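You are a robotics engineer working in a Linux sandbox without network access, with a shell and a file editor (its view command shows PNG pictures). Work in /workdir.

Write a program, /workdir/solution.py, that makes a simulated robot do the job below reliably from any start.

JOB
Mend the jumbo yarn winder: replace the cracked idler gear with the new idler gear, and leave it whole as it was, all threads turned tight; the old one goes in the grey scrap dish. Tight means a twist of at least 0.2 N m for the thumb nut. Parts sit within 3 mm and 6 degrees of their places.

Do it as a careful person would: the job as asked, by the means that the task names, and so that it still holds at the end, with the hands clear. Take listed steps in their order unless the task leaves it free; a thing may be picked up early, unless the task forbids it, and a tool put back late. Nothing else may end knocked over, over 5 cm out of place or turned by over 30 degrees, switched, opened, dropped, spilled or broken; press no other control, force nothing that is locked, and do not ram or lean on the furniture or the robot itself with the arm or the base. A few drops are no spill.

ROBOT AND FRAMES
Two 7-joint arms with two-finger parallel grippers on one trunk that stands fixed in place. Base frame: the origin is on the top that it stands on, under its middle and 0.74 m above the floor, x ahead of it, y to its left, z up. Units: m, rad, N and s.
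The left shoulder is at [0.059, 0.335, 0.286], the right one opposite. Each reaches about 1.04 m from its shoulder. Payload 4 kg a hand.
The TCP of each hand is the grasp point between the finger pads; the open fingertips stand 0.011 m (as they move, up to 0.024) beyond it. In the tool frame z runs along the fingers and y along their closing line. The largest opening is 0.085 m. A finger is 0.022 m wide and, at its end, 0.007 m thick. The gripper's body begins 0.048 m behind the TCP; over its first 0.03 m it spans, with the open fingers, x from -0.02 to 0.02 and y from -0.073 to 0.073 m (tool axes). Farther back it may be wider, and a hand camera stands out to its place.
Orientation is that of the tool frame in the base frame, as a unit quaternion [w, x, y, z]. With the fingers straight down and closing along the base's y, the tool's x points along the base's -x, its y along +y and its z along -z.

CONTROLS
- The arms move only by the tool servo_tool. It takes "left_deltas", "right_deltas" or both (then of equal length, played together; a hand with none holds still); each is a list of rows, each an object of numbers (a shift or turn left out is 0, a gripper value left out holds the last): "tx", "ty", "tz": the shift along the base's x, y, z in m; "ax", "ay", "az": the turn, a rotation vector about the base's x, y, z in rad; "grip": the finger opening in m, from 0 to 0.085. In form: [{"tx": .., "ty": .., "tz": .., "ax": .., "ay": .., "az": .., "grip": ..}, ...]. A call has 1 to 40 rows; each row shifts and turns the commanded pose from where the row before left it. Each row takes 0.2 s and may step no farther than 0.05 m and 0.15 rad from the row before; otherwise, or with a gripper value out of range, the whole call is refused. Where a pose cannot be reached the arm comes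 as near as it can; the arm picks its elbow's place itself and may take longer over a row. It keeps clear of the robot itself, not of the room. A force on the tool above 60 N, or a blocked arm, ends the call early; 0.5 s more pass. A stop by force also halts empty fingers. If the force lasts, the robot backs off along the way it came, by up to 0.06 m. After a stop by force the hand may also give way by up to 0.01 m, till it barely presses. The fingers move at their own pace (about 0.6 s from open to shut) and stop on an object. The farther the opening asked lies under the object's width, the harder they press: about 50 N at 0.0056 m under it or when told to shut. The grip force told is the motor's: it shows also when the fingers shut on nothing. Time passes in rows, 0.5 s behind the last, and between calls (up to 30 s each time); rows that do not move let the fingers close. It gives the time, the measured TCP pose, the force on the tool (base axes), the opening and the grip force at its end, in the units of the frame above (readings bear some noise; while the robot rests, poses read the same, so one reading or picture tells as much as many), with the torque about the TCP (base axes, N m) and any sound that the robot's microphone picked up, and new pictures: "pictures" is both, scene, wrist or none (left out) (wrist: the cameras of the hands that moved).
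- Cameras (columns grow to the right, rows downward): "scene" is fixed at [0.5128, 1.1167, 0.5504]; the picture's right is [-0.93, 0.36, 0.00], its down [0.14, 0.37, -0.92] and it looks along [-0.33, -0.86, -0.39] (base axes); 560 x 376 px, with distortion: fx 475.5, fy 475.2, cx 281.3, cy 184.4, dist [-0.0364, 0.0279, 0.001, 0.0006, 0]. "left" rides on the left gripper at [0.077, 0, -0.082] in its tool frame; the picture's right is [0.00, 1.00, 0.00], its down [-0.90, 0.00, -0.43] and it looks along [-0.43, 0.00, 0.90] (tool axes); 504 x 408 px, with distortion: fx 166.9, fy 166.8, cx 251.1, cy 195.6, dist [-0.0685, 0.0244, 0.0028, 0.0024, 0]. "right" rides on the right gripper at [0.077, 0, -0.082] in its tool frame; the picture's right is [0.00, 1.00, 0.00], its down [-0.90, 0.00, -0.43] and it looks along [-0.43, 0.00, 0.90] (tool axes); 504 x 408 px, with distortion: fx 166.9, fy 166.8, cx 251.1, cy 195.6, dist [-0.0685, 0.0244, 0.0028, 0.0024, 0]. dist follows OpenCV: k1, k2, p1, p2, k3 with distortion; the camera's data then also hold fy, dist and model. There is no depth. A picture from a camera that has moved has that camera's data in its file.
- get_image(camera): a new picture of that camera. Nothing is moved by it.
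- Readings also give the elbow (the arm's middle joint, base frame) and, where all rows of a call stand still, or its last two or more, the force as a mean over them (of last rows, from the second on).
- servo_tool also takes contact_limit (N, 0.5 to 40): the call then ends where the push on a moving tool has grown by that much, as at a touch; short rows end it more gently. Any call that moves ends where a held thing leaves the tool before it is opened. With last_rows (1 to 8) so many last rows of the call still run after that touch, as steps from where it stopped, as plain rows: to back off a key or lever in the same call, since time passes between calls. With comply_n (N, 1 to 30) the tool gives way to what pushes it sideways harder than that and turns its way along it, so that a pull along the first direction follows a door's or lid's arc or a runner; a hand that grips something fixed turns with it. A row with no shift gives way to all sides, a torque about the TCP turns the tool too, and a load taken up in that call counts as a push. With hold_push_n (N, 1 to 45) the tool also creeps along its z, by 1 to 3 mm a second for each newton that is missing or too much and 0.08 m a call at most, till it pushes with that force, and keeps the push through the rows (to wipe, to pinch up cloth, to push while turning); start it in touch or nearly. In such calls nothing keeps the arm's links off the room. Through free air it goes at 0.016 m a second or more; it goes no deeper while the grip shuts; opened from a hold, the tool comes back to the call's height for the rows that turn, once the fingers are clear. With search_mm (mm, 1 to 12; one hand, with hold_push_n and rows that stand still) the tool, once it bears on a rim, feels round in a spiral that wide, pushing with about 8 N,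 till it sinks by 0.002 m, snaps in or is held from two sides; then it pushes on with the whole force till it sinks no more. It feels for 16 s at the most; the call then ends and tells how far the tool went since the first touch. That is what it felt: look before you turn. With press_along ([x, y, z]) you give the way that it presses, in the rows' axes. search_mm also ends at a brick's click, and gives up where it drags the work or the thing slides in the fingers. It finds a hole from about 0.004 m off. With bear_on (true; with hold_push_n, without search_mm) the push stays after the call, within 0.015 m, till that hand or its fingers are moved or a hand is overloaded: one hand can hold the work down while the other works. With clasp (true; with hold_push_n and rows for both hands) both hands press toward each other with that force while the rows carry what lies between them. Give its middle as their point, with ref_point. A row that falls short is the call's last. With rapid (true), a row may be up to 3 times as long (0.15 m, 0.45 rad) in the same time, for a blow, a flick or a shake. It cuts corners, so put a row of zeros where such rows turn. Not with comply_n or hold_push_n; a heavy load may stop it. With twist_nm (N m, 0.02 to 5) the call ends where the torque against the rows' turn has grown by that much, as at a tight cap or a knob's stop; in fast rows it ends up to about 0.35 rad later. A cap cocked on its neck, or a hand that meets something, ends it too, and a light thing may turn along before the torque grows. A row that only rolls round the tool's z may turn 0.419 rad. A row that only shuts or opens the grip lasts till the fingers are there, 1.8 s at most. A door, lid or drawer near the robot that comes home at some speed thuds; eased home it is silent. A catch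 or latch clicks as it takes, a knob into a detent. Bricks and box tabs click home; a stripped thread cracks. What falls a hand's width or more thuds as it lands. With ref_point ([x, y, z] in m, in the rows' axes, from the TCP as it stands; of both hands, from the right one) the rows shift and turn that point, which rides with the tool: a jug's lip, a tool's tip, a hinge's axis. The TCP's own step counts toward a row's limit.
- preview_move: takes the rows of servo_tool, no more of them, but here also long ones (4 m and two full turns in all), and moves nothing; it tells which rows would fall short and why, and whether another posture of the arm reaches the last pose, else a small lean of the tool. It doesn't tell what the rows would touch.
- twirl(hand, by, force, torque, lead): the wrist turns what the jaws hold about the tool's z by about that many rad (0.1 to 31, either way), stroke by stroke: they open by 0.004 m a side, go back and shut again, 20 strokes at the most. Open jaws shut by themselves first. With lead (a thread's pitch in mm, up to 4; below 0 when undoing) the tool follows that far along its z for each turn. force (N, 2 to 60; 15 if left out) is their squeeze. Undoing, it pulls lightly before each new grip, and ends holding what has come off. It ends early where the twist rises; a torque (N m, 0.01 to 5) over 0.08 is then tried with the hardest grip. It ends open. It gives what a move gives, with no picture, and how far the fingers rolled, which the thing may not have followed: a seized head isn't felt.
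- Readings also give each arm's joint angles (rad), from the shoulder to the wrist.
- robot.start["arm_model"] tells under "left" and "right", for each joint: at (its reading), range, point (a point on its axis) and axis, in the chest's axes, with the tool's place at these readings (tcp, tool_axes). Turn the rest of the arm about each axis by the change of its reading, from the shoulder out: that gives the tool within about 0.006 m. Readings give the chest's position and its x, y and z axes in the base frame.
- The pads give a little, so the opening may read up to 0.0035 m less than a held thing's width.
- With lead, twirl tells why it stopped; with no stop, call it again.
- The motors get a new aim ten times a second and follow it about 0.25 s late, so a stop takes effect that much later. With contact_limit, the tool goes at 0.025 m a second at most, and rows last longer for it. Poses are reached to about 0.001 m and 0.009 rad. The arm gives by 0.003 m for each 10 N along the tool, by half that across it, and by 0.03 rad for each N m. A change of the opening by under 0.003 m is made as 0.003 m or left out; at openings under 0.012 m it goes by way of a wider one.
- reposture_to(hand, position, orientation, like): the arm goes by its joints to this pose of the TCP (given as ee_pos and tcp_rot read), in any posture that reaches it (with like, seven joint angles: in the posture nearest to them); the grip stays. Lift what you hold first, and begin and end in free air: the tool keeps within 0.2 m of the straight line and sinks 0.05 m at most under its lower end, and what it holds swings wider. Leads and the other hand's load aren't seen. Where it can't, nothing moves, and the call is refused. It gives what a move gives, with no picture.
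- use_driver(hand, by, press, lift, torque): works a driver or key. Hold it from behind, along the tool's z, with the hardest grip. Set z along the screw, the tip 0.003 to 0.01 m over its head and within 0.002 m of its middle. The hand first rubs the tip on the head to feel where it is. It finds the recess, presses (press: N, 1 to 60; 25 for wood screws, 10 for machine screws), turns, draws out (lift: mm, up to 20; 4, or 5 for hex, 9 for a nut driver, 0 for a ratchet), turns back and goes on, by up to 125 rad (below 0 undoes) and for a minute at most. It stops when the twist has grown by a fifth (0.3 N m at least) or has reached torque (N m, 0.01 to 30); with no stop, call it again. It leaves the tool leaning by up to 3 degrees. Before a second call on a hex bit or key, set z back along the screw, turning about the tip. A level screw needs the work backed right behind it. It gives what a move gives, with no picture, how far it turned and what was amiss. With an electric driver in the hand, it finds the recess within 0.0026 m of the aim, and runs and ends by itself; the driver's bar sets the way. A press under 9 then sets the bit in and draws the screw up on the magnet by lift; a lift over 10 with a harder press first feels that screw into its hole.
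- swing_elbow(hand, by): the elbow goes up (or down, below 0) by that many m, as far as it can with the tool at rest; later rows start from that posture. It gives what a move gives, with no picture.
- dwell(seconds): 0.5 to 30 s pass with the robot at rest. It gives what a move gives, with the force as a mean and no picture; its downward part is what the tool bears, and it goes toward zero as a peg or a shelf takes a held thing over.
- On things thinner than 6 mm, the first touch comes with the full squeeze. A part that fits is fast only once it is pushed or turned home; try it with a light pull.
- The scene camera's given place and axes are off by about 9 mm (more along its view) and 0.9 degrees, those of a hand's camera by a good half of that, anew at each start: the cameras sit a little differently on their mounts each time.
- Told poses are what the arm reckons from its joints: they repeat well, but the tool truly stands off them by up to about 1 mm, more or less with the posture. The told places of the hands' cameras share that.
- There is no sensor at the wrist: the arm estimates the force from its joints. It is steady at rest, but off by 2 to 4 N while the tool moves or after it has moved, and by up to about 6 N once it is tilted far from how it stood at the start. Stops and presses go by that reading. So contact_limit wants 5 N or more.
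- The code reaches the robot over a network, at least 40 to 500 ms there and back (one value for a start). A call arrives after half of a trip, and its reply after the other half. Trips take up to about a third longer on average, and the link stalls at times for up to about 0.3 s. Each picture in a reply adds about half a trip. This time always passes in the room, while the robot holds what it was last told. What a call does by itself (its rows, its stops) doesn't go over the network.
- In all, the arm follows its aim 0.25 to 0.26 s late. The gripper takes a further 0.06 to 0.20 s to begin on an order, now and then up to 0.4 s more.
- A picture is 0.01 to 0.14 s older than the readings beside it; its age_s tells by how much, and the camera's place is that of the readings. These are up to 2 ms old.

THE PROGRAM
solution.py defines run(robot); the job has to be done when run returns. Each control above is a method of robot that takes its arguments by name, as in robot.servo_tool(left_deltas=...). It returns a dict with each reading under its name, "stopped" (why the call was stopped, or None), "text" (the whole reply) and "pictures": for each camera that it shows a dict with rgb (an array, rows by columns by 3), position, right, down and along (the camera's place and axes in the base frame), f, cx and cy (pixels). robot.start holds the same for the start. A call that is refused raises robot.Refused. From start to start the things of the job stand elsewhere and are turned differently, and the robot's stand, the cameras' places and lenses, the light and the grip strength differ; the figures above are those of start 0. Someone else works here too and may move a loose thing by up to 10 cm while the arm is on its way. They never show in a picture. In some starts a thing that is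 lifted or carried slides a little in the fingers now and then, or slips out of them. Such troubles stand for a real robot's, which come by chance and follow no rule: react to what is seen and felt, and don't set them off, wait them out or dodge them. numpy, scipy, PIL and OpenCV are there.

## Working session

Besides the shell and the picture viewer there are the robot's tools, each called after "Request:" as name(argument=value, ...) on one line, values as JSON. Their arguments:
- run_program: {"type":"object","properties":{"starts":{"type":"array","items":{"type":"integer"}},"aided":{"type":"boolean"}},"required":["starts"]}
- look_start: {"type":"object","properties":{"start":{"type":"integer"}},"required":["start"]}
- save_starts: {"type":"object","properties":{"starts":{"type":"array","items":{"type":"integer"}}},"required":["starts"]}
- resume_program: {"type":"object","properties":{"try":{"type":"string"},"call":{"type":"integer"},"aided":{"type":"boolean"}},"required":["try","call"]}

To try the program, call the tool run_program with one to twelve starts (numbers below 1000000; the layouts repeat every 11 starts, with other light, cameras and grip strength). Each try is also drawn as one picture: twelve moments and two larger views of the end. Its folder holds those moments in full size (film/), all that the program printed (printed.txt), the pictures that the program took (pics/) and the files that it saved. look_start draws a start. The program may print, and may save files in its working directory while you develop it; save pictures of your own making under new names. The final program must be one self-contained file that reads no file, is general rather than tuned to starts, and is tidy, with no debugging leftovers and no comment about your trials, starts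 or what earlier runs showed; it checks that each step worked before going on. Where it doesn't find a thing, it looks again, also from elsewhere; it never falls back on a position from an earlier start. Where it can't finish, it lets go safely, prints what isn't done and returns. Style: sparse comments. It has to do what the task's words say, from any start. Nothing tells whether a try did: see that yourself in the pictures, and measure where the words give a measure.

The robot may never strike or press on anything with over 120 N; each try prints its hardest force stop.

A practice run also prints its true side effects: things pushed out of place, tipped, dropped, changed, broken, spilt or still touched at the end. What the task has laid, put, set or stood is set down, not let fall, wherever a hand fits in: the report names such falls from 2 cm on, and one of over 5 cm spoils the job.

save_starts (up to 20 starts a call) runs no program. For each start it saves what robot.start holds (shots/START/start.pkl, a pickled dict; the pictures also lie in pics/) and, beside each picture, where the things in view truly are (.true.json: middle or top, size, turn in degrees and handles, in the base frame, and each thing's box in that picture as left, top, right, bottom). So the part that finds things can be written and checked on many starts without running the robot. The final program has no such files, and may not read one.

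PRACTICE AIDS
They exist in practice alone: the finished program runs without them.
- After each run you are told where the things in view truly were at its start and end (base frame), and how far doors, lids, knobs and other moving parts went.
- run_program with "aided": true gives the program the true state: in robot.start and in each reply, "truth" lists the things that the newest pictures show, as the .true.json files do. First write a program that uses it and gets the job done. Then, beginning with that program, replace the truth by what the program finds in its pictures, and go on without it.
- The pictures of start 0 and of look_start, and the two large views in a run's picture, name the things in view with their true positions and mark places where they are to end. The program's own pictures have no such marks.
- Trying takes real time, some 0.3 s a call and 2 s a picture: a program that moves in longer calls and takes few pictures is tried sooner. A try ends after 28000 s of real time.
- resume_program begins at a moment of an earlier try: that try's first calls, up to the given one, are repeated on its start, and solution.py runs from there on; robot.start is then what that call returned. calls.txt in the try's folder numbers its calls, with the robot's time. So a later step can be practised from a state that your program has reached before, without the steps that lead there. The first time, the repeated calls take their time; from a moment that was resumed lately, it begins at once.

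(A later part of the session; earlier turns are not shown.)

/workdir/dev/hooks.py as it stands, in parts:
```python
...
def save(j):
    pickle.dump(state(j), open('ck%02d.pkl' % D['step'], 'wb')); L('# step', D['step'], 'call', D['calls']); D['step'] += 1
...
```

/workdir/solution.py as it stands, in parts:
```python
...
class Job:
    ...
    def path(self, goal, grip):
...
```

```bash
cd /workdir && cat > /tmp/sheet2.py <<'E'
import sys,glob,os
from PIL import Image,ImageDraw
run,a,b,out=sys.argv[1],int(sys.argv[2]),int(sys.argv[3]),sys.argv[4]
cols=int(sys.argv[5]) if len(sys.argv)>5 else 8
fs=[f for f in sorted(glob.glob(f'runs/{run}/pics/*.png')) if 'scene' not in f and not os.path.basename(f).startswith('000')]
fs=fs[a:b if b else None]
w=1920//cols; h=int(w*408/504)
S=Image.new('RGB',(w*cols,h*((len(fs)+cols-1)//cols)))
for i,f in enumerate(fs):
    im=Image.open(f).convert('RGB').resize((w,h),Image.LANCZOS); d=ImageDraw.Draw(im); d.rectangle((0,0,30,12),fill='black'); d.text((2,0),os.path.basename(f)[:3],fill='yellow')
    S.paste(im,(i%cols*w,i//cols*h))
S.save(out)
E
dev/py /tmp/sheet2.py 075_start4008 6 62 /tmp/a.png; dev/py /tmp/sheet2.py 075_start4008 62 0 /tmp/b.png; dev/py /tmp/sheet2.py 075_start4000 6 0 /tmp/c.png 9; sed -n 520,1150p solution.py
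```

```text
def ranked(shape, views, guesses, shifts, others, gap):
    """Each guessed pose at its best shift, with how well its rims match there; the best first."""
    found = []
    for T in guesses:
        total, count = np.zeros(len(shifts)), 10.0
        for view in views:
            points, normal, paints = view.outline(shape, T, others, spacing=1.5 * gap)
            if len(points) > 4:
                uv = view.project(apply(T, points) + shifts[:, None])
                slope, step = view.edges(uv, normal, paints, gap)
                total += (0.7 * step + 0.3 * slope / (slope + 0.04)).sum(1)
                count += len(points)
        found.append((total.max() / count, pose(shifts[total.argmax()]) @ T))
    return best_first(found)


def search(shape, views, guesses, others=(), span=0.012, gap=2.0):
    """The best of the guessed poses, each shifted about on the table, and how well its rims match."""
    shifts = cells(-span, span * 1.01, -span, span * 1.01, span / 4).reshape(-1, 3)
    return best_of([(0.0, None), *ranked(shape, views, guesses, shifts, others, gap)])


def winders(views):
    """The poses in which the winder may stand, each after its worth; the best first."""
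    found = []
    for (worth, plate), half in product(plates(views)[:8], (0, np.pi)):
        guesses = [plate @ flat(yaw=half + yaw) @ pose(-BASE_MIDDLE) for yaw in np.linspace(-0.1, 0.1, 5)]
        score, T = search(SKETCH, views, guesses, span=0.024, gap=4)
        if score and worth + score > 0.4:
            found.append((worth + score, T))
    return best_first(found)


def turns(spot, folds, step, rest=np.eye(4)):
    return [flat(*spot[:2], 0, yaw) @ rest for yaw in np.arange(0, 2 * np.pi / folds - 1e-6, step)]


def cube(span, count):
    return np.stack(np.meshgrid(*[np.linspace(-span, span, count)] * 3), -1).reshape(-1, 3)


def tumbles(count):
    """Turns spread evenly over all the ways to lie."""
    k = np.arange(count) + 0.5
    angles = np.stack([2.399963 * k, np.arccos(1 - 2 * k / count), 2.602581 * k], 1)
    return [pose(turn=turn) for turn in Rotation.from_euler('ZYZ', angles).as_rotvec()]


def likeness(part, views, others):
    """What speaks for a part's pose besides its rims: it shows there, rests on something, and its bore is dark."""
    def share(paint):
        shown = painted(views, paint, points[None], others)
        return np.nansum(shown) / (np.isfinite(shown).sum() + 0.2 * len(points))

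    points, dark = apply(part.T, part.cloud), []
    gap = min(points[:, 2].min(), *(thing.shape.distance(apply(inv(thing.T), points)) for thing in others))
    for view in views if part.folds > 1 else ():
        for z, out in ((0.0, -0.002), (part.height, 0.002)):
            if view.sees(apply(part.T, [(0, 0, z + out)]), [part, *others])[0]:
                dark += list(sample(view.hollow, view.project(apply(part.T, [(0, 0, z)]))))
    is_twin = any(norm(thing.centre() - part.centre()) < 0.01 for thing in others if thing.shape is part.shape)
    wrong_colour = max(0, (share('truly green') - 0.2) * (-3 if part.paint == 'green' else 3))
    return (0.15 * np.mean(dark or 0) - 30 * max(0, abs(gap) - 0.0015) - max(0, 0.65 - share(part.paint))
            - is_twin - wrong_colour)


def any_pose(part, views, spot, others):
    """The pose, however tilted, in which a part near that spot suits the pictures best, after how well it does."""
    def about(point, turns):
        return [pose(point) @ T @ pose(-part.middle) for T in turns]

    def refined(guesses, slack=ANY_WAY, bonus=0.0):
        trial = part.at(ranked(part.shape, views, guesses, cube(gap * pixel, 5), (), 2.0)[0][1])
        share = fit([trial], views, slack, others, (gap + 1, gap, 3, 2, 1.5), trial.T @ pose(part.middle))
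        return share + likeness(trial, views, others) + bonus, trial.T

    pixel = np.mean([norm(spot - view.told[:3, 3]) / view.focal[0] for view in views])
    gap, axis = max(2.0, part.size / 10 / pixel), part.waists[0][0]
    spins = [axis @ T @ inv(axis) for T in turns((0, 0), part.folds, 1 / part.folds if part.is_round else 7)]
    over = axis @ UPSIDE_DOWN @ inv(axis)
    guesses = about(spot, tumbles(200 if part.is_round else 800))
    starts = ranked(part.rough, views, guesses, cube(0.004 + 0.35 * part.size, 7), (), gap)[:8]
    best = best_of(refined([T @ spin for spin in spins]) for _, T in starts)
    levels = [about(apply(best[1], part.middle), turns((0, 0), part.folds, part.fine_turn, side))
              for side in (np.eye(4), UPSIDE_DOWN)]
    score, T = best_of([best, refined([best[1] @ over @ spin for spin in spins]),
                        *(refined(guesses, LEVEL, 0.1) for guesses in levels)])
    return score, T @ over if not part.is_round and tilt_of(T) > np.pi / 2 else T


# ---------------------------------------------------------------- the arm

WRIST = np.array([0, 0, -0.3095])
UPPER_ARM, FOREARM, NEAREST, FARTHEST = 0.421, 0.314, 0.25, 0.715
OPEN = 0.085


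def upright(x, y, z, yaw):
    """The tool pointing down, with its camera toward yaw."""
    return flat(x, y, z, yaw) @ UPSIDE_DOWN


def raised(T, height):
    return pose(height * UP) @ T


def turned(T, turn, point):
    return pose(point, turn) @ pose(-np.asarray(point)) @ T


def tool_yaw(T):
    return np.arctan2(T[0, 1], -T[1, 1])


def lean_of(T):
    return np.arccos(np.clip(-T[2, 2], -1, 1))


class Arm:
    def __init__(self, robot, hand):
        self.robot, self.hand = robot, hand
        start, model = robot.start, robot.start['arm_model'][hand]
        self.shoulder = np.array(model['point'][1]) @ start['chest axes'] + start['chest position']
        self.roll_sign = -np.sign(np.dot(model['axis'][6], model['tool_axes'][2]))
        self.swing_sign = np.sign(model['axis'][0][2])
        self.mount = np.zeros(6)
        self.read(start)
        self.first_view = View(start['pictures'][hand], self.mount, [Thing('hand', gripper(self.opening), self.T)])
        self.camera_to_tool = inv(self.first_view.told) @ self.T

    def read(self, reply, aim=None):
        """Take in a reply. The commanded pose isn't told, so it is tracked from the rows and the readings."""
        turn = Rotation.from_quat(np.roll(reply[self.hand + '_tcp_rot'], -1)).as_rotvec()
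        self.T = pose(reply[self.hand + '_ee_pos'], turn)
        self.opening, self.squeeze = reply[self.hand + '_gripper_width'], reply[self.hand + '_grip_force']
        self.joints = np.array(reply[self.hand + '_joint angles'])
        self.elbow, self.torque = reply[self.hand + '_elbow'], reply[self.hand + '_wrist_torque'][2]
        self.stopped = reply.get('stopped')
        if aim is None or self.stopped or apart(self.T, aim) > 0.0015:
            self.aim, self.trust = self.T, 0.5
        else:
            off = inv(aim) @ self.T
            self.aim = aim @ pose(self.trust * off[:3, 3], self.trust * rotvec(off))
            self.trust = max(0.25, self.trust / (1 + self.trust))

    def move(self, *targets, step=0.03, turn=0.14, grip=None, **options):
        """Go straight through the target poses; false if the move was stopped or fell short."""
        rows, aims, at = [], [], self.aim
        for target in targets:
            shift, spin = target[:3, 3] - at[:3, 3], rotvec(target @ inv(at))
            count = int(max(1, np.ceil(norm(shift) / step), np.ceil(norm(spin) / turn)))
            for k in range(1, count + 1):
                rows.append(dict(zip(('tx', 'ty', 'tz', 'ax', 'ay', 'az'), (np.r_[shift, spin] / count).tolist())))
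                aims.append(turned(pose(shift * k / count) @ at, spin * k / count, at[:3, 3] + shift * k / count))
            at = target
        if grip is not None:
            rows[0]['grip'] = float(grip)
        for k in range(0, len(rows), 40):
            aim = aims[k:k + 40][-1]
            self.read(self.robot.servo_tool(**{self.hand + '_deltas': rows[k:k + 40]}, **options), aim)
            if self.stopped or apart(self.T, aim) > 0.01:
                return False
        return True

    def grip(self, opening):
        self.read(self.robot.servo_tool(**{self.hand + '_deltas': [{'grip': float(opening)}]}), self.aim)

    def roll(self, angle, advance=0.0, step=0.4, **options):
        """Turn about the tool's z, anticlockwise from above, and rise by advance."""
        count = int(np.ceil(abs(angle) / step))
        return self.move(*[self.aim @ flat(z=-advance * k / count, yaw=-angle * k / count)
                           for k in range(1, count + 1)], turn=0.41, **options)

    def rolling_torque(self):
        """The mean torque about the vertical while the tool rolls on clockwise."""
        torques = []
        for _ in range(6):
            self.roll(-0.06)
            torques.append(self.torque)
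        return np.mean(torques[1:])

    def wound_up(self):
        """Whether the shoulder or the wrist has flipped over, so that its joints stand the long way round."""
        first, _, third, _, fifth = np.abs(self.joints[:5])
        return first + third > 3.5 or first > 2.9 or fifth > 2.3

    def unwind(self):
        like = self.joints * (0, 0, 0, 1, 0, 1, 0)
        like[[0, 6]] = self.swing_sign * self.bearing(self.T[:3, 3]), self.roll_sign * self.twist(self.T)
        orientation = np.roll(Rotation.from_matrix(self.T[:3, :3]).as_quat(), 1)
        with suppress(self.robot.Refused):
            self.read(self.robot.reposture_to(hand=self.hand, position=self.T[:3, 3].tolist(),
                                              orientation=orientation.tolist(), like=like.tolist()))

    def keep_elbow_up(self):
        if self.elbow[2] < 0.52:
            with suppress(self.robot.Refused):
                self.read(self.robot.swing_elbow(hand=self.hand, by=0.25), self.aim)

    def look(self):
        view = View(self.robot.get_image(camera=self.hand)['pictures'][self.hand], self.mount)
        view.tool = view.told @ self.camera_to_tool
        view.blockers.append(Thing('hand', gripper(self.opening), view.tool))
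        return view

    def bearing(self, point):
        return np.arctan2(point[..., 1] - self.shoulder[1], point[..., 0] - self.shoulder[0])

    def twist(self, T):
        """How far the wrist is rolled from the middle of its range at that pose."""
        return wrap(tool_yaw(T) - self.bearing(T[:3, 3]))

    def twist_now(self):
        about = 1.2 * self.roll_sign * self.joints[6]
        return about + wrap(self.twist(self.aim) - about)

    def works_at(self, point):
        out = norm((point - self.shoulder)[:2])
        return 0.06 < out < 0.8 and abs(self.bearing(point)) < 2.2 and norm(point[:2] + (0.15, 0)) > 0.22

    def fold(self, wrists):
        """How far the wrist has to rise from these places for the arm to fold that far."""
        wrists = wrists - self.shoulder
        return np.sqrt(np.maximum(NEAREST ** 2 - norm(wrists[..., :2], axis=-1) ** 2, 0)) - wrists[..., 2]

    def reaches(self, T):
        return NEAREST <= norm(apply(T, WRIST) - self.shoulder) <= FARTHEST

    def strain(self, T):
        """How near a leaning tool brings the wrist to its limits or to being straight; 0 while it is well clear."""
        if not self.reaches(T):
            return np.inf
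        wrist = apply(T, WRIST)
        far = norm(wrist - self.shoulder)
        dip = (np.arccos((far ** 2 + FOREARM ** 2 - UPPER_ARM ** 2) / (2 * far * FOREARM))
               - np.arcsin((wrist - self.shoulder)[2] / far))
        forearm = upright(0, 0, 0, self.bearing(wrist) + np.pi) @ pose(turn=(0, dip - np.pi / 2, 0))
        swing, bend, roll = Rotation.from_matrix((inv(forearm) @ T @ flat(yaw=np.pi))[:3, :3]).as_euler('ZYZ')
        over = np.maximum([abs(swing) - 1.5, abs(bend - 1.15) - 0.65, abs(roll) - 2.5], 0)
        return 25 * lean_of(T) * (over ** 2).sum() + 20 * max(0, abs(self.twist(T)) - 2.65)

    def leaned(self, T, pivot):
        """T, leaned about pivot toward or away from the shoulder no more than it takes to be in reach."""
        axis = heading(self.bearing(pivot) + np.pi / 2)
        for angle in sorted(np.radians(np.arange(-45, 45, 0.5)), key=abs):
            if self.reaches(leaning := turned(T, angle * axis, pivot)):
                return leaning
        raise Failed('a place is out of reach')

    def turn_to(self, goal):
        """The tool's turn on the way to goal that keeps the wrist within its range."""
        return self.twist(goal) + self.bearing(goal[:3, 3]) - self.twist_now() - self.bearing(self.aim[:3, 3])

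    def direct(self, goal):
        """A track of (turn, x, y) to goal that only skirts the shoulder."""
        points = np.linspace(self.aim[:3, 3], goal[:3, 3]) - self.shoulder
        out = norm(points[:, :2], axis=1)
        points = points * np.maximum(1, min(out[0], out[-1], 0.3) / out)[:, None] + self.shoulder
        swing = self.bearing(points) - self.bearing(points[0])
        return np.c_[swing + np.linspace(0, self.turn_to(goal) - swing[-1]), points[:, :2]]

    def route(self, goal, track=None):
        """Evenly spaced poses from here to goal, along a track; the lean changes where the wrist is least strained."""
        track = self.direct(goal) if track is None else track
        first, last = (rotvec(inv(upright(0, 0, 0, tool_yaw(T))) @ T) for T in (self.aim, goal))
        run = np.r_[0, np.cumsum(np.abs(np.diff(track, axis=0) / (0.12, 0.018, 0.018)).max(1))] + 1e-9
        shares, options = np.linspace(0, 1, int(run[-1] + norm(last - first) / 0.2) + 2), []
        turns, xs, ys = (np.interp(shares * run[-1], run, values) for values in track.T)
        heights = np.interp(shares, (0, 1), (self.aim[2, 3], goal[2, 3]))
        for early, late in product((1, 5), repeat=2):
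            poses = [upright(*place) @ pose(turn=first * (1 - share) ** early + last * share ** late)
                     for share, *place in zip(shares, xs, ys, heights, tool_yaw(self.aim) + turns)]
            options.append((-sum(min(self.strain(T), 1) for T in poses) - 0.1 * (early + late), poses))
        return best_of(options)[1]


# ---------------------------------------------------------------- the table

class Bench:
    """Where the table is bare, and how high the things on it stand."""

    PITCH, CORNER, STEP, TALLEST = 0.005, np.array([-0.5, -1.1]), 0.02, 0.28

    def __init__(self, columns):
        self.grid = cells(self.CORNER[0], 1.2, self.CORNER[1], 1.1, self.PITCH)
        self.columns = np.any([norm((self.grid - column)[..., :2], axis=-1) < 0.05 for column in columns], 0)
        self.top = np.zeros(self.grid.shape[:2], bool)
        self.clutter = np.zeros(self.grid.shape[:2], np.float32)
        self.glare, self.trims = np.zeros(self.top.shape), 0
        self.see_through = np.zeros((round(self.TALLEST / self.STEP), *self.top.shape), int)

    def index(self, points, cell_map):
        size = np.array(cell_map.shape)
        k = (points[..., :2] - self.CORNER) / self.PITCH * size / self.top.shape
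        return tuple(np.moveaxis(np.clip(k.round().astype(int), 0, size - 1), -1, 0))

    def grown(self, cell_map, margin):
< truncated lines 299-355 >
...   """Take some of the margin off the clutter; false if none is left."""
        self.trims += 1
        if self.trims <= 2:
            self.clutter = -self.grown(-self.clutter, 0.015)
        return self.trims <= 2

    def room(self, blocked):
        return cv2.distanceTransform(np.uint8(~blocked), cv2.DIST_L2, 5) * self.PITCH


class Ways:
    """The best ways to carry a load from where it is: short, low over the table, and away from its edges."""

    PITCH, HALF = np.array([0.3, 0.015, 0.015]), np.array([18, 36, 36])  # in turn, x and y

    def __init__(self, arm, bench, things, load, hand):
        self.arm, self.start = arm, np.r_[0, arm.aim[:2, 3]]
        size = 2 * self.HALF + 1
        self.nodes = self.start + self.PITCH * (np.moveaxis(np.indices(size), 0, -1) - self.HALF)
        places, terrain = self.nodes[0][..., [1, 2, 0]] * (1, 1, 0), bench.terrain(things, 0.025)
        ground, edges = (cell_map[bench.index(places, cell_map)] for cell_map in (terrain, bench.room(~bench.top)))
        grounded = pose(-np.r_[self.start[1:], apply(arm.aim, load)[:, 2].min()]) @ arm.aim
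        body, lifts, barred = apply(grounded, np.vstack([load, hand])), [], []
        for turn in self.nodes[:, 0, 0, 0]:
            points = apply(flat(yaw=turn), body[body[:, 2].argsort()])
            columns, lowest = np.unique((points[:, :2] / self.PITCH[1:]).round().astype(int), True, axis=0)
            needs = [np.roll(ground, -column, (0, 1)) - z for column, z in zip(columns, points[lowest, 2])]
            wrists = places + apply(flat(yaw=turn) @ grounded, WRIST)
            twists = arm.twist_now() + turn + arm.bearing(arm.aim[:3, 3]) - arm.bearing(places)
            lifts.append(np.max(needs + [arm.fold(wrists)], 0))
            barred.append((np.abs(twists) > 2.75) | (norm(wrists - arm.shoulder, axis=-1) > FARTHEST))
        risks = (0.02 + np.array(lifts) + 0.5 * np.maximum(0.1 - edges, 0) + barred).ravel()
        index = np.arange(risks.size).reshape(size)
        steps = np.array([(1, 0, 0), (0, 1, 0), (0, 0, 1), (0, 1, 1), (0, 1, -1)])
        tails = np.tile(index[:-1, :-1, 1:-1].reshape(-1, 1), len(steps))
        heads = tails + steps @ (size[1] * size[2], size[2], 1)
        rows = norm(steps * (2, 0.75, 0.75), axis=1) + np.abs(risks[tails] - risks[heads]) / 0.04
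        graph = csr_matrix(((rows * (risks[tails] + risks[heads]) / 2).ravel(), (tails.ravel(), heads.ravel())),
                           (risks.size,) * 2)
        self.prices, self.before = dijkstra(graph, False, risks.size // 2, return_predecessors=True)

    def node(self, turn, points):
        cell = (np.stack(np.broadcast_arrays(turn, points[..., 0], points[..., 1]), -1) - self.start) / self.PITCH
        return np.ravel_multi_index(np.moveaxis(cell.round().astype(int) + self.HALF, -1, 0), 2 * self.HALF + 1, 'clip')

    def price(self, goal):
        return self.prices[self.node(self.arm.turn_to(goal), goal[:3, 3])]

    def track(self, goal):
        end = np.r_[self.arm.turn_to(goal), goal[:2, 3]]
        trail = [self.node(end[0], end[1:])]
        while self.before[trail[0]] >= 0:
            trail.insert(0, self.before[trail[0]])
        track = np.vstack([self.start, self.nodes.reshape(-1, 3)[trail[1:-1]], end])
        for _ in range(3):
            track[1:-1] = (track[:-2] + 2 * track[1:-1] + track[2:]) / 4
        return track


# ---------------------------------------------------------------- the job

HIGH, HOVER, SURE, WARY = 0.31, 0.065, 0.82, {'contact_limit': 15}
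STROKE, THREAD_PITCH, TIGHT = 5.0, 0.001, 0.2
ADVANCE = THREAD_PITCH * STROKE / (2 * np.pi)
PADS = flat(z=0.015)
ASIDE = [(0, 0, 0), (0, 0, 0), (1, 0, 0), (-1, 0, 0), (0, 1, 0), (0, -1, 0)]
SPIRAL = [0.45 * np.sqrt(k) * heading(2.4 * k) for k in (0, 0, *range(2, 14))]
LANDING_TILTS = np.radians(np.outer((0, 3, 6, 9, 12, 15, 90, 95, 100, 105, 170, 180), (1, -1))).ravel()


def waist_grasps(part, waist, width):
    """Tool poses in a part's frame that close across a waist from above, with how well the pads cover it."""
    up, line = part.T[2, :3], np.linspace(-0.004, 0.004, 5)
    level = np.arctan2(*(up @ waist[:3, :3])[1::-1])
    for spin in level + np.arange(24) * np.pi / 12 if part.is_round and waist[2, 2] > 0.5 else (0, np.pi):
        frame = waist @ flat(yaw=spin)
        x, y, z = up @ frame[:3, :3]
        for pitch in np.arctan2(x, z) + np.radians(np.arange(-55, 56, 5)) if abs(y) < 0.6 else ():
            G = frame @ pose(turn=(0, pitch, 0)) @ UPSIDE_DOWN
            for side, depth in product(np.linspace(-0.008, 0.008, 5), (0.0, 0.002, 0.004, 0.007, 0.012)):
                inside = np.minimum(0.011 - np.abs(line * np.sin(pitch) + side), depth + line * np.cos(pitch)).clip(0)
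                yield G @ pose((side, 0, depth - fingertip(width))), np.mean(inside / (inside + 0.003))


def landing(part, G, body):
    """The price and the pose of the best way to set a part down from the grasp G: upright, or else on its side."""
    spins = Rotation.from_rotvec(np.outer(LANDING_TILTS, G[:3, 1] if abs(G[2, 1]) < 0.5 else G[:3, 0]))
    ups = spins.as_matrix()[:, 2]
    lows, leans = (part.cloud @ ups.T).min(0), np.arccos(np.clip(-ups @ G[:3, 2], -1, 1))
    prices = (np.abs(LANDING_TILTS) + 0.5 * leans ** 2 + 20 * np.maximum(leans - 1.05, 0)
              + 200 * np.maximum(lows + 0.001 - (apply(G, body) @ ups.T).min(0), 0))
    k = prices.argmin()
    return prices[k], pose((*-spins[k].apply(part.middle)[:2], -lows[k]), spins[k].as_rotvec())


class Job:
    def __init__(self, robot):
        self.robot = robot
        self.arms = [Arm(robot, hand) for hand in ('left', 'right')]
        self.first_views = [View(robot.start['pictures']['scene'], np.zeros(6))] + [a.first_view for a in self.arms]
        self.arm, self.bench = None, Bench([np.zeros(3), *(arm.shoulder for arm in self.arms)])
        self.frame, self.dish = Thing('frame', FRAME), Thing('scrap dish', DISH, folds=4)
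        self.crank, self.spindle = Thing('crank', CRANK, folds=30), Thing('spindle', SPINDLE, folds=10)
        self.head, self.nuts, self.bridge = winding_head(), [thumb_nut(seat) for seat in NUT_SEATS], gear_bridge()
        self.old, self.new = idler_gear('cracked gear', 'yellow'), idler_gear('new gear', 'green')
        self.parts = [self.head, *self.nuts, self.bridge, self.old, self.new]
        for part in self.parts:
            part.seated = part is not self.new
        self.held, self.hold, self.width, self.slid = None, None, None, False
        self.lost, self.scrapped, self.tight = None, False, set()
        self.surveyed = self.measured = self.inspected = False

    def things(self, *but):
        return [thing for thing in (self.frame, self.crank, self.spindle, self.dish, *self.parts)
                if thing.T is not None and thing not in (self.lost, *but)]

    # ---- moving

    def move(self, *targets, **options):
        arrived = self.arm.move(*targets, **options)
        self.follow_held()
        return arrived

    def follow_held(self):
        if self.held:
            self.held.T = self.arm.T @ self.hold
            if self.arm.opening < self.width - 0.008 or 'left the' in (self.arm.stopped or ''):
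                self.arm.grip(self.width + 0.006)
                self.lose(self.held)

    def lose(self, part):
        self.held, self.lost, part.seated = None, part, False
        raise Anew

    def lifts(self, poses, grip):
        """How far each tool pose has to rise to clear what stands there, and the arm's own fold."""
        body = hand_cloud(max(self.arm.opening, grip or 0))
        if self.held:
            body = np.vstack([body, apply(self.hold, self.held.cloud)])
        terrain = self.bench.terrain(self.things(self.held), 0.015)
        clearances = np.array([self.bench.clearance(terrain, apply(T, body)) for T in poses])
        folds = self.arm.fold(np.array([apply(T, WRIST) for T in poses]))
        return np.maximum((0.012 if self.held else 0.025) - clearances, folds)

    def ways(self):
        load = apply(self.hold, self.held.cloud)
        return Ways(self.arm, self.bench, self.things(self.held), load, hand_cloud(self.width))

    def path(self, goal, grip):
        route = self.arm.route(goal, self.ways().track(goal) if self.held else None)
        levels, lifts = np.array([T[2, 3] for T in route]), self.lifts(route, grip)
        needed = levels + (lifts if self.held else np.maximum(lifts, 0))
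        needed[[0, -1]] = np.maximum(needed, levels)[[0, -1]]
        steps = np.abs(np.subtract.outer(*[np.arange(len(route))] * 2))
        heights = (needed - 0.03 * np.maximum(steps - 1, 0)).max(1)
        poses = [raised(T, lift) for T, lift in zip(route, heights - levels)]
        return [self.arm.leaned(T, T[:3, 3]) for T in (poses[0], *poses, poses[-1])] + [goal]

    def rise(self, height):
        poses = [raised(self.arm.aim, lift) for lift in np.linspace(0, max(0, height - self.arm.aim[2, 3]), 8)]
        self.move(*[self.arm.leaned(T, T[:3, 3]) for T in poses], step=0.045)

    def gets_to(self, goal, grip=None):
        """Go to goal over whatever stands in the way; false if the arm does not arrive."""
        for again in (False, True):
            self.check_hold()
            if again and self.held:
                self.sight()
            if self.arm.wound_up() and (again or not self.held):
                self.rise(0.36)
                self.arm.unwind()
            poses, body = self.path(goal, grip), apply(goal, hand_cloud(self.arm.opening))
            wary = again or self.bench.clearance(self.bench.clutter, body, table=False) < 0
            count = 14 if all(self.arm.strain(T) < 0.2 or lean_of(T) < 0.1 for T in poses) else 4
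            for k in range(0, len(poses), count):
                arrived = self.move(*poses[k:k + count], step=0.04, grip=grip, **WARY if wary else {})
                stopped = self.arm.stopped
                self.arm.keep_elbow_up()
                if stopped:
                    break
                self.check_hold()
            if arrived:
                return True
        return False

    def travel(self, goal, grip=None):
        if not self.gets_to(goal, grip):
            raise Failed('the arm does not get where it should')

    def ease(self, goal, step=0.004, limit=8):
        """A guarded move; gives by how much it ended short of goal."""
        self.move(goal, step=step, contact_limit=limit)
        return apart(self.arm.T, goal)

    def let_go(self):
        self.held = None
        self.arm.grip(self.width + 0.012)
        self.move(raised(self.arm.aim, 0.02), raised(self.arm.aim, HOVER), step=0.01)

    # ---- finding things

    def look_down(self, point, height, twist=None, aside=0.04):
        """A picture with the camera that high and that far aside of point."""
        arm, grip = self.arm, None if self.held else OPEN
        yaw = arm.bearing(point) + (np.clip(arm.twist_now(), -2.4, 2.4) if twist is None else twist)
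        T = upright(*(np.r_[point[:2], height] + (aside - 0.077) * heading(yaw)), yaw)
        for column, room in (((0, 0), 0.17), (arm.shoulder[:2], 0.14)):
            T[:2, 3] += unit(T[:2, 3] - column) * max(0, room - norm(T[:2, 3] - column))
        T = raised(T, max(0, self.lifts([T], grip)[0]))
        self.gets_to(arm.leaned(T, T[:3, 3]), grip)
        return arm.look()

    def look_round(self, T, height, spread, aside=0.04):
        """Four pictures from all sides, and from places along the x of T."""
        first = np.sign(self.arm.twist_now()) or 1
        return [self.look_down(apply(T, (x * spread, 0, 0)), height, first * twist, aside)
                for x, twist in ((0, 2.35), (-1, 0.8), (1, -0.8), (0, -2.35))]

    def winder_guesses(self):
        """Where the winder seems to stand: in the first pictures, then in pictures from elsewhere."""
        views = self.first_views
        for bearing in (None, 0.0, 0.8, 1.5, 0.4):
            if bearing is not None:
                for arm in self.arms:
                    outward = bearing * np.sign(arm.shoulder[1])
                    arm.move(*arm.route(upright(*(arm.shoulder + 0.35 * heading(outward))[:2], 0.42, outward)))
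                views = [arm.look() for arm in self.arms]
            yield from [T for _, T in winders(views) if any(arm.works_at(T[:3, 3]) for arm in self.arms)][:1]

    def find_winder(self):
        """Find the winder and choose the arm for it; gives pictures from all round it."""
        def tried(worth, T):
            sketch, self.arm.mount[:] = Thing('winder', SKETCH, T), 0
            share = fit([sketch], views, ANY_PLACE, reaches=(10, 8, 6, 4, 3), calibrate=True)
            return worth + 2 * share, sketch.T, self.arm.mount.copy()

        self.bench.clutter[:] = Bench.TALLEST
        for guess in self.winder_guesses():
            self.arm, idle = sorted(self.arms, key=lambda arm: norm(guess[:3, 3] - arm.shoulder))
            outward = np.sign(idle.shoulder[1]) * np.pi / 3
            aside = (idle.shoulder + 0.3 * heading(outward))[:2]
            idle.move(*idle.route(upright(*aside, 0.45, outward + np.clip(idle.twist_now(), -2, 2))), step=0.045)
            views = self.look_round(guess, HIGH, 0.08)
            finds = [tried(*found) for found in winders(views)[:3]]
            _, self.frame.T, self.arm.mount[:] = best_of([(1.3, None, 0), *finds])
            if self.frame.T is not None:
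                return views
        raise Failed('the winder was not found')

    def calibrate(self, views):
        """Fit the winder's place and the hand camera's mount together."""
        rigid = [self.frame, self.crank] + [part for part in (self.bridge, *self.nuts) if part.seated]
        riders = [self.spindle] + [part for part in self.parts if part.seated and part not in rigid]
        before = self.frame.T
        if fit(rigid, views, ANY_PLACE, self.things(*rigid), calibrate=True) < 0.4:
            raise Failed('the winder does not look as it should')
        for thing in riders:
            thing.T = self.frame.T @ inv(before) @ thing.T

    def phase(self, wheel, views):
        """Measure how a wheel is turned on its pin."""
        yaws = np.linspace(-np.pi, np.pi, max(8, 64 // wheel.folds), endpoint=False) / wheel.folds
        others = self.things(wheel)
        best = search(wheel.shape, views, [wheel.T @ flat(yaw=yaw) for yaw in yaws], others, span=0.001, gap=1.5)[1]
        if best is not None:
            trial = wheel.at(best)
            fit([trial], views, ON_SEAT, others, (2, 1.5, 1.5))
            wheel.T = wheel.T @ flat(yaw=yaw_of(inv(wheel.T) @ trial.T))

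    def survey(self):
        views = self.find_winder()
        self.crank.T, self.spindle.T = self.frame.T @ CRANK_SEAT, self.frame.T @ SPINDLE_SEAT
        for part in (self.head, *self.nuts, self.bridge, self.old):
            part.T = self.frame.T @ part.seat
        self.phase(self.crank, views)
        self.calibrate(views)
        centre = self.frame.T[:3, 3]
```

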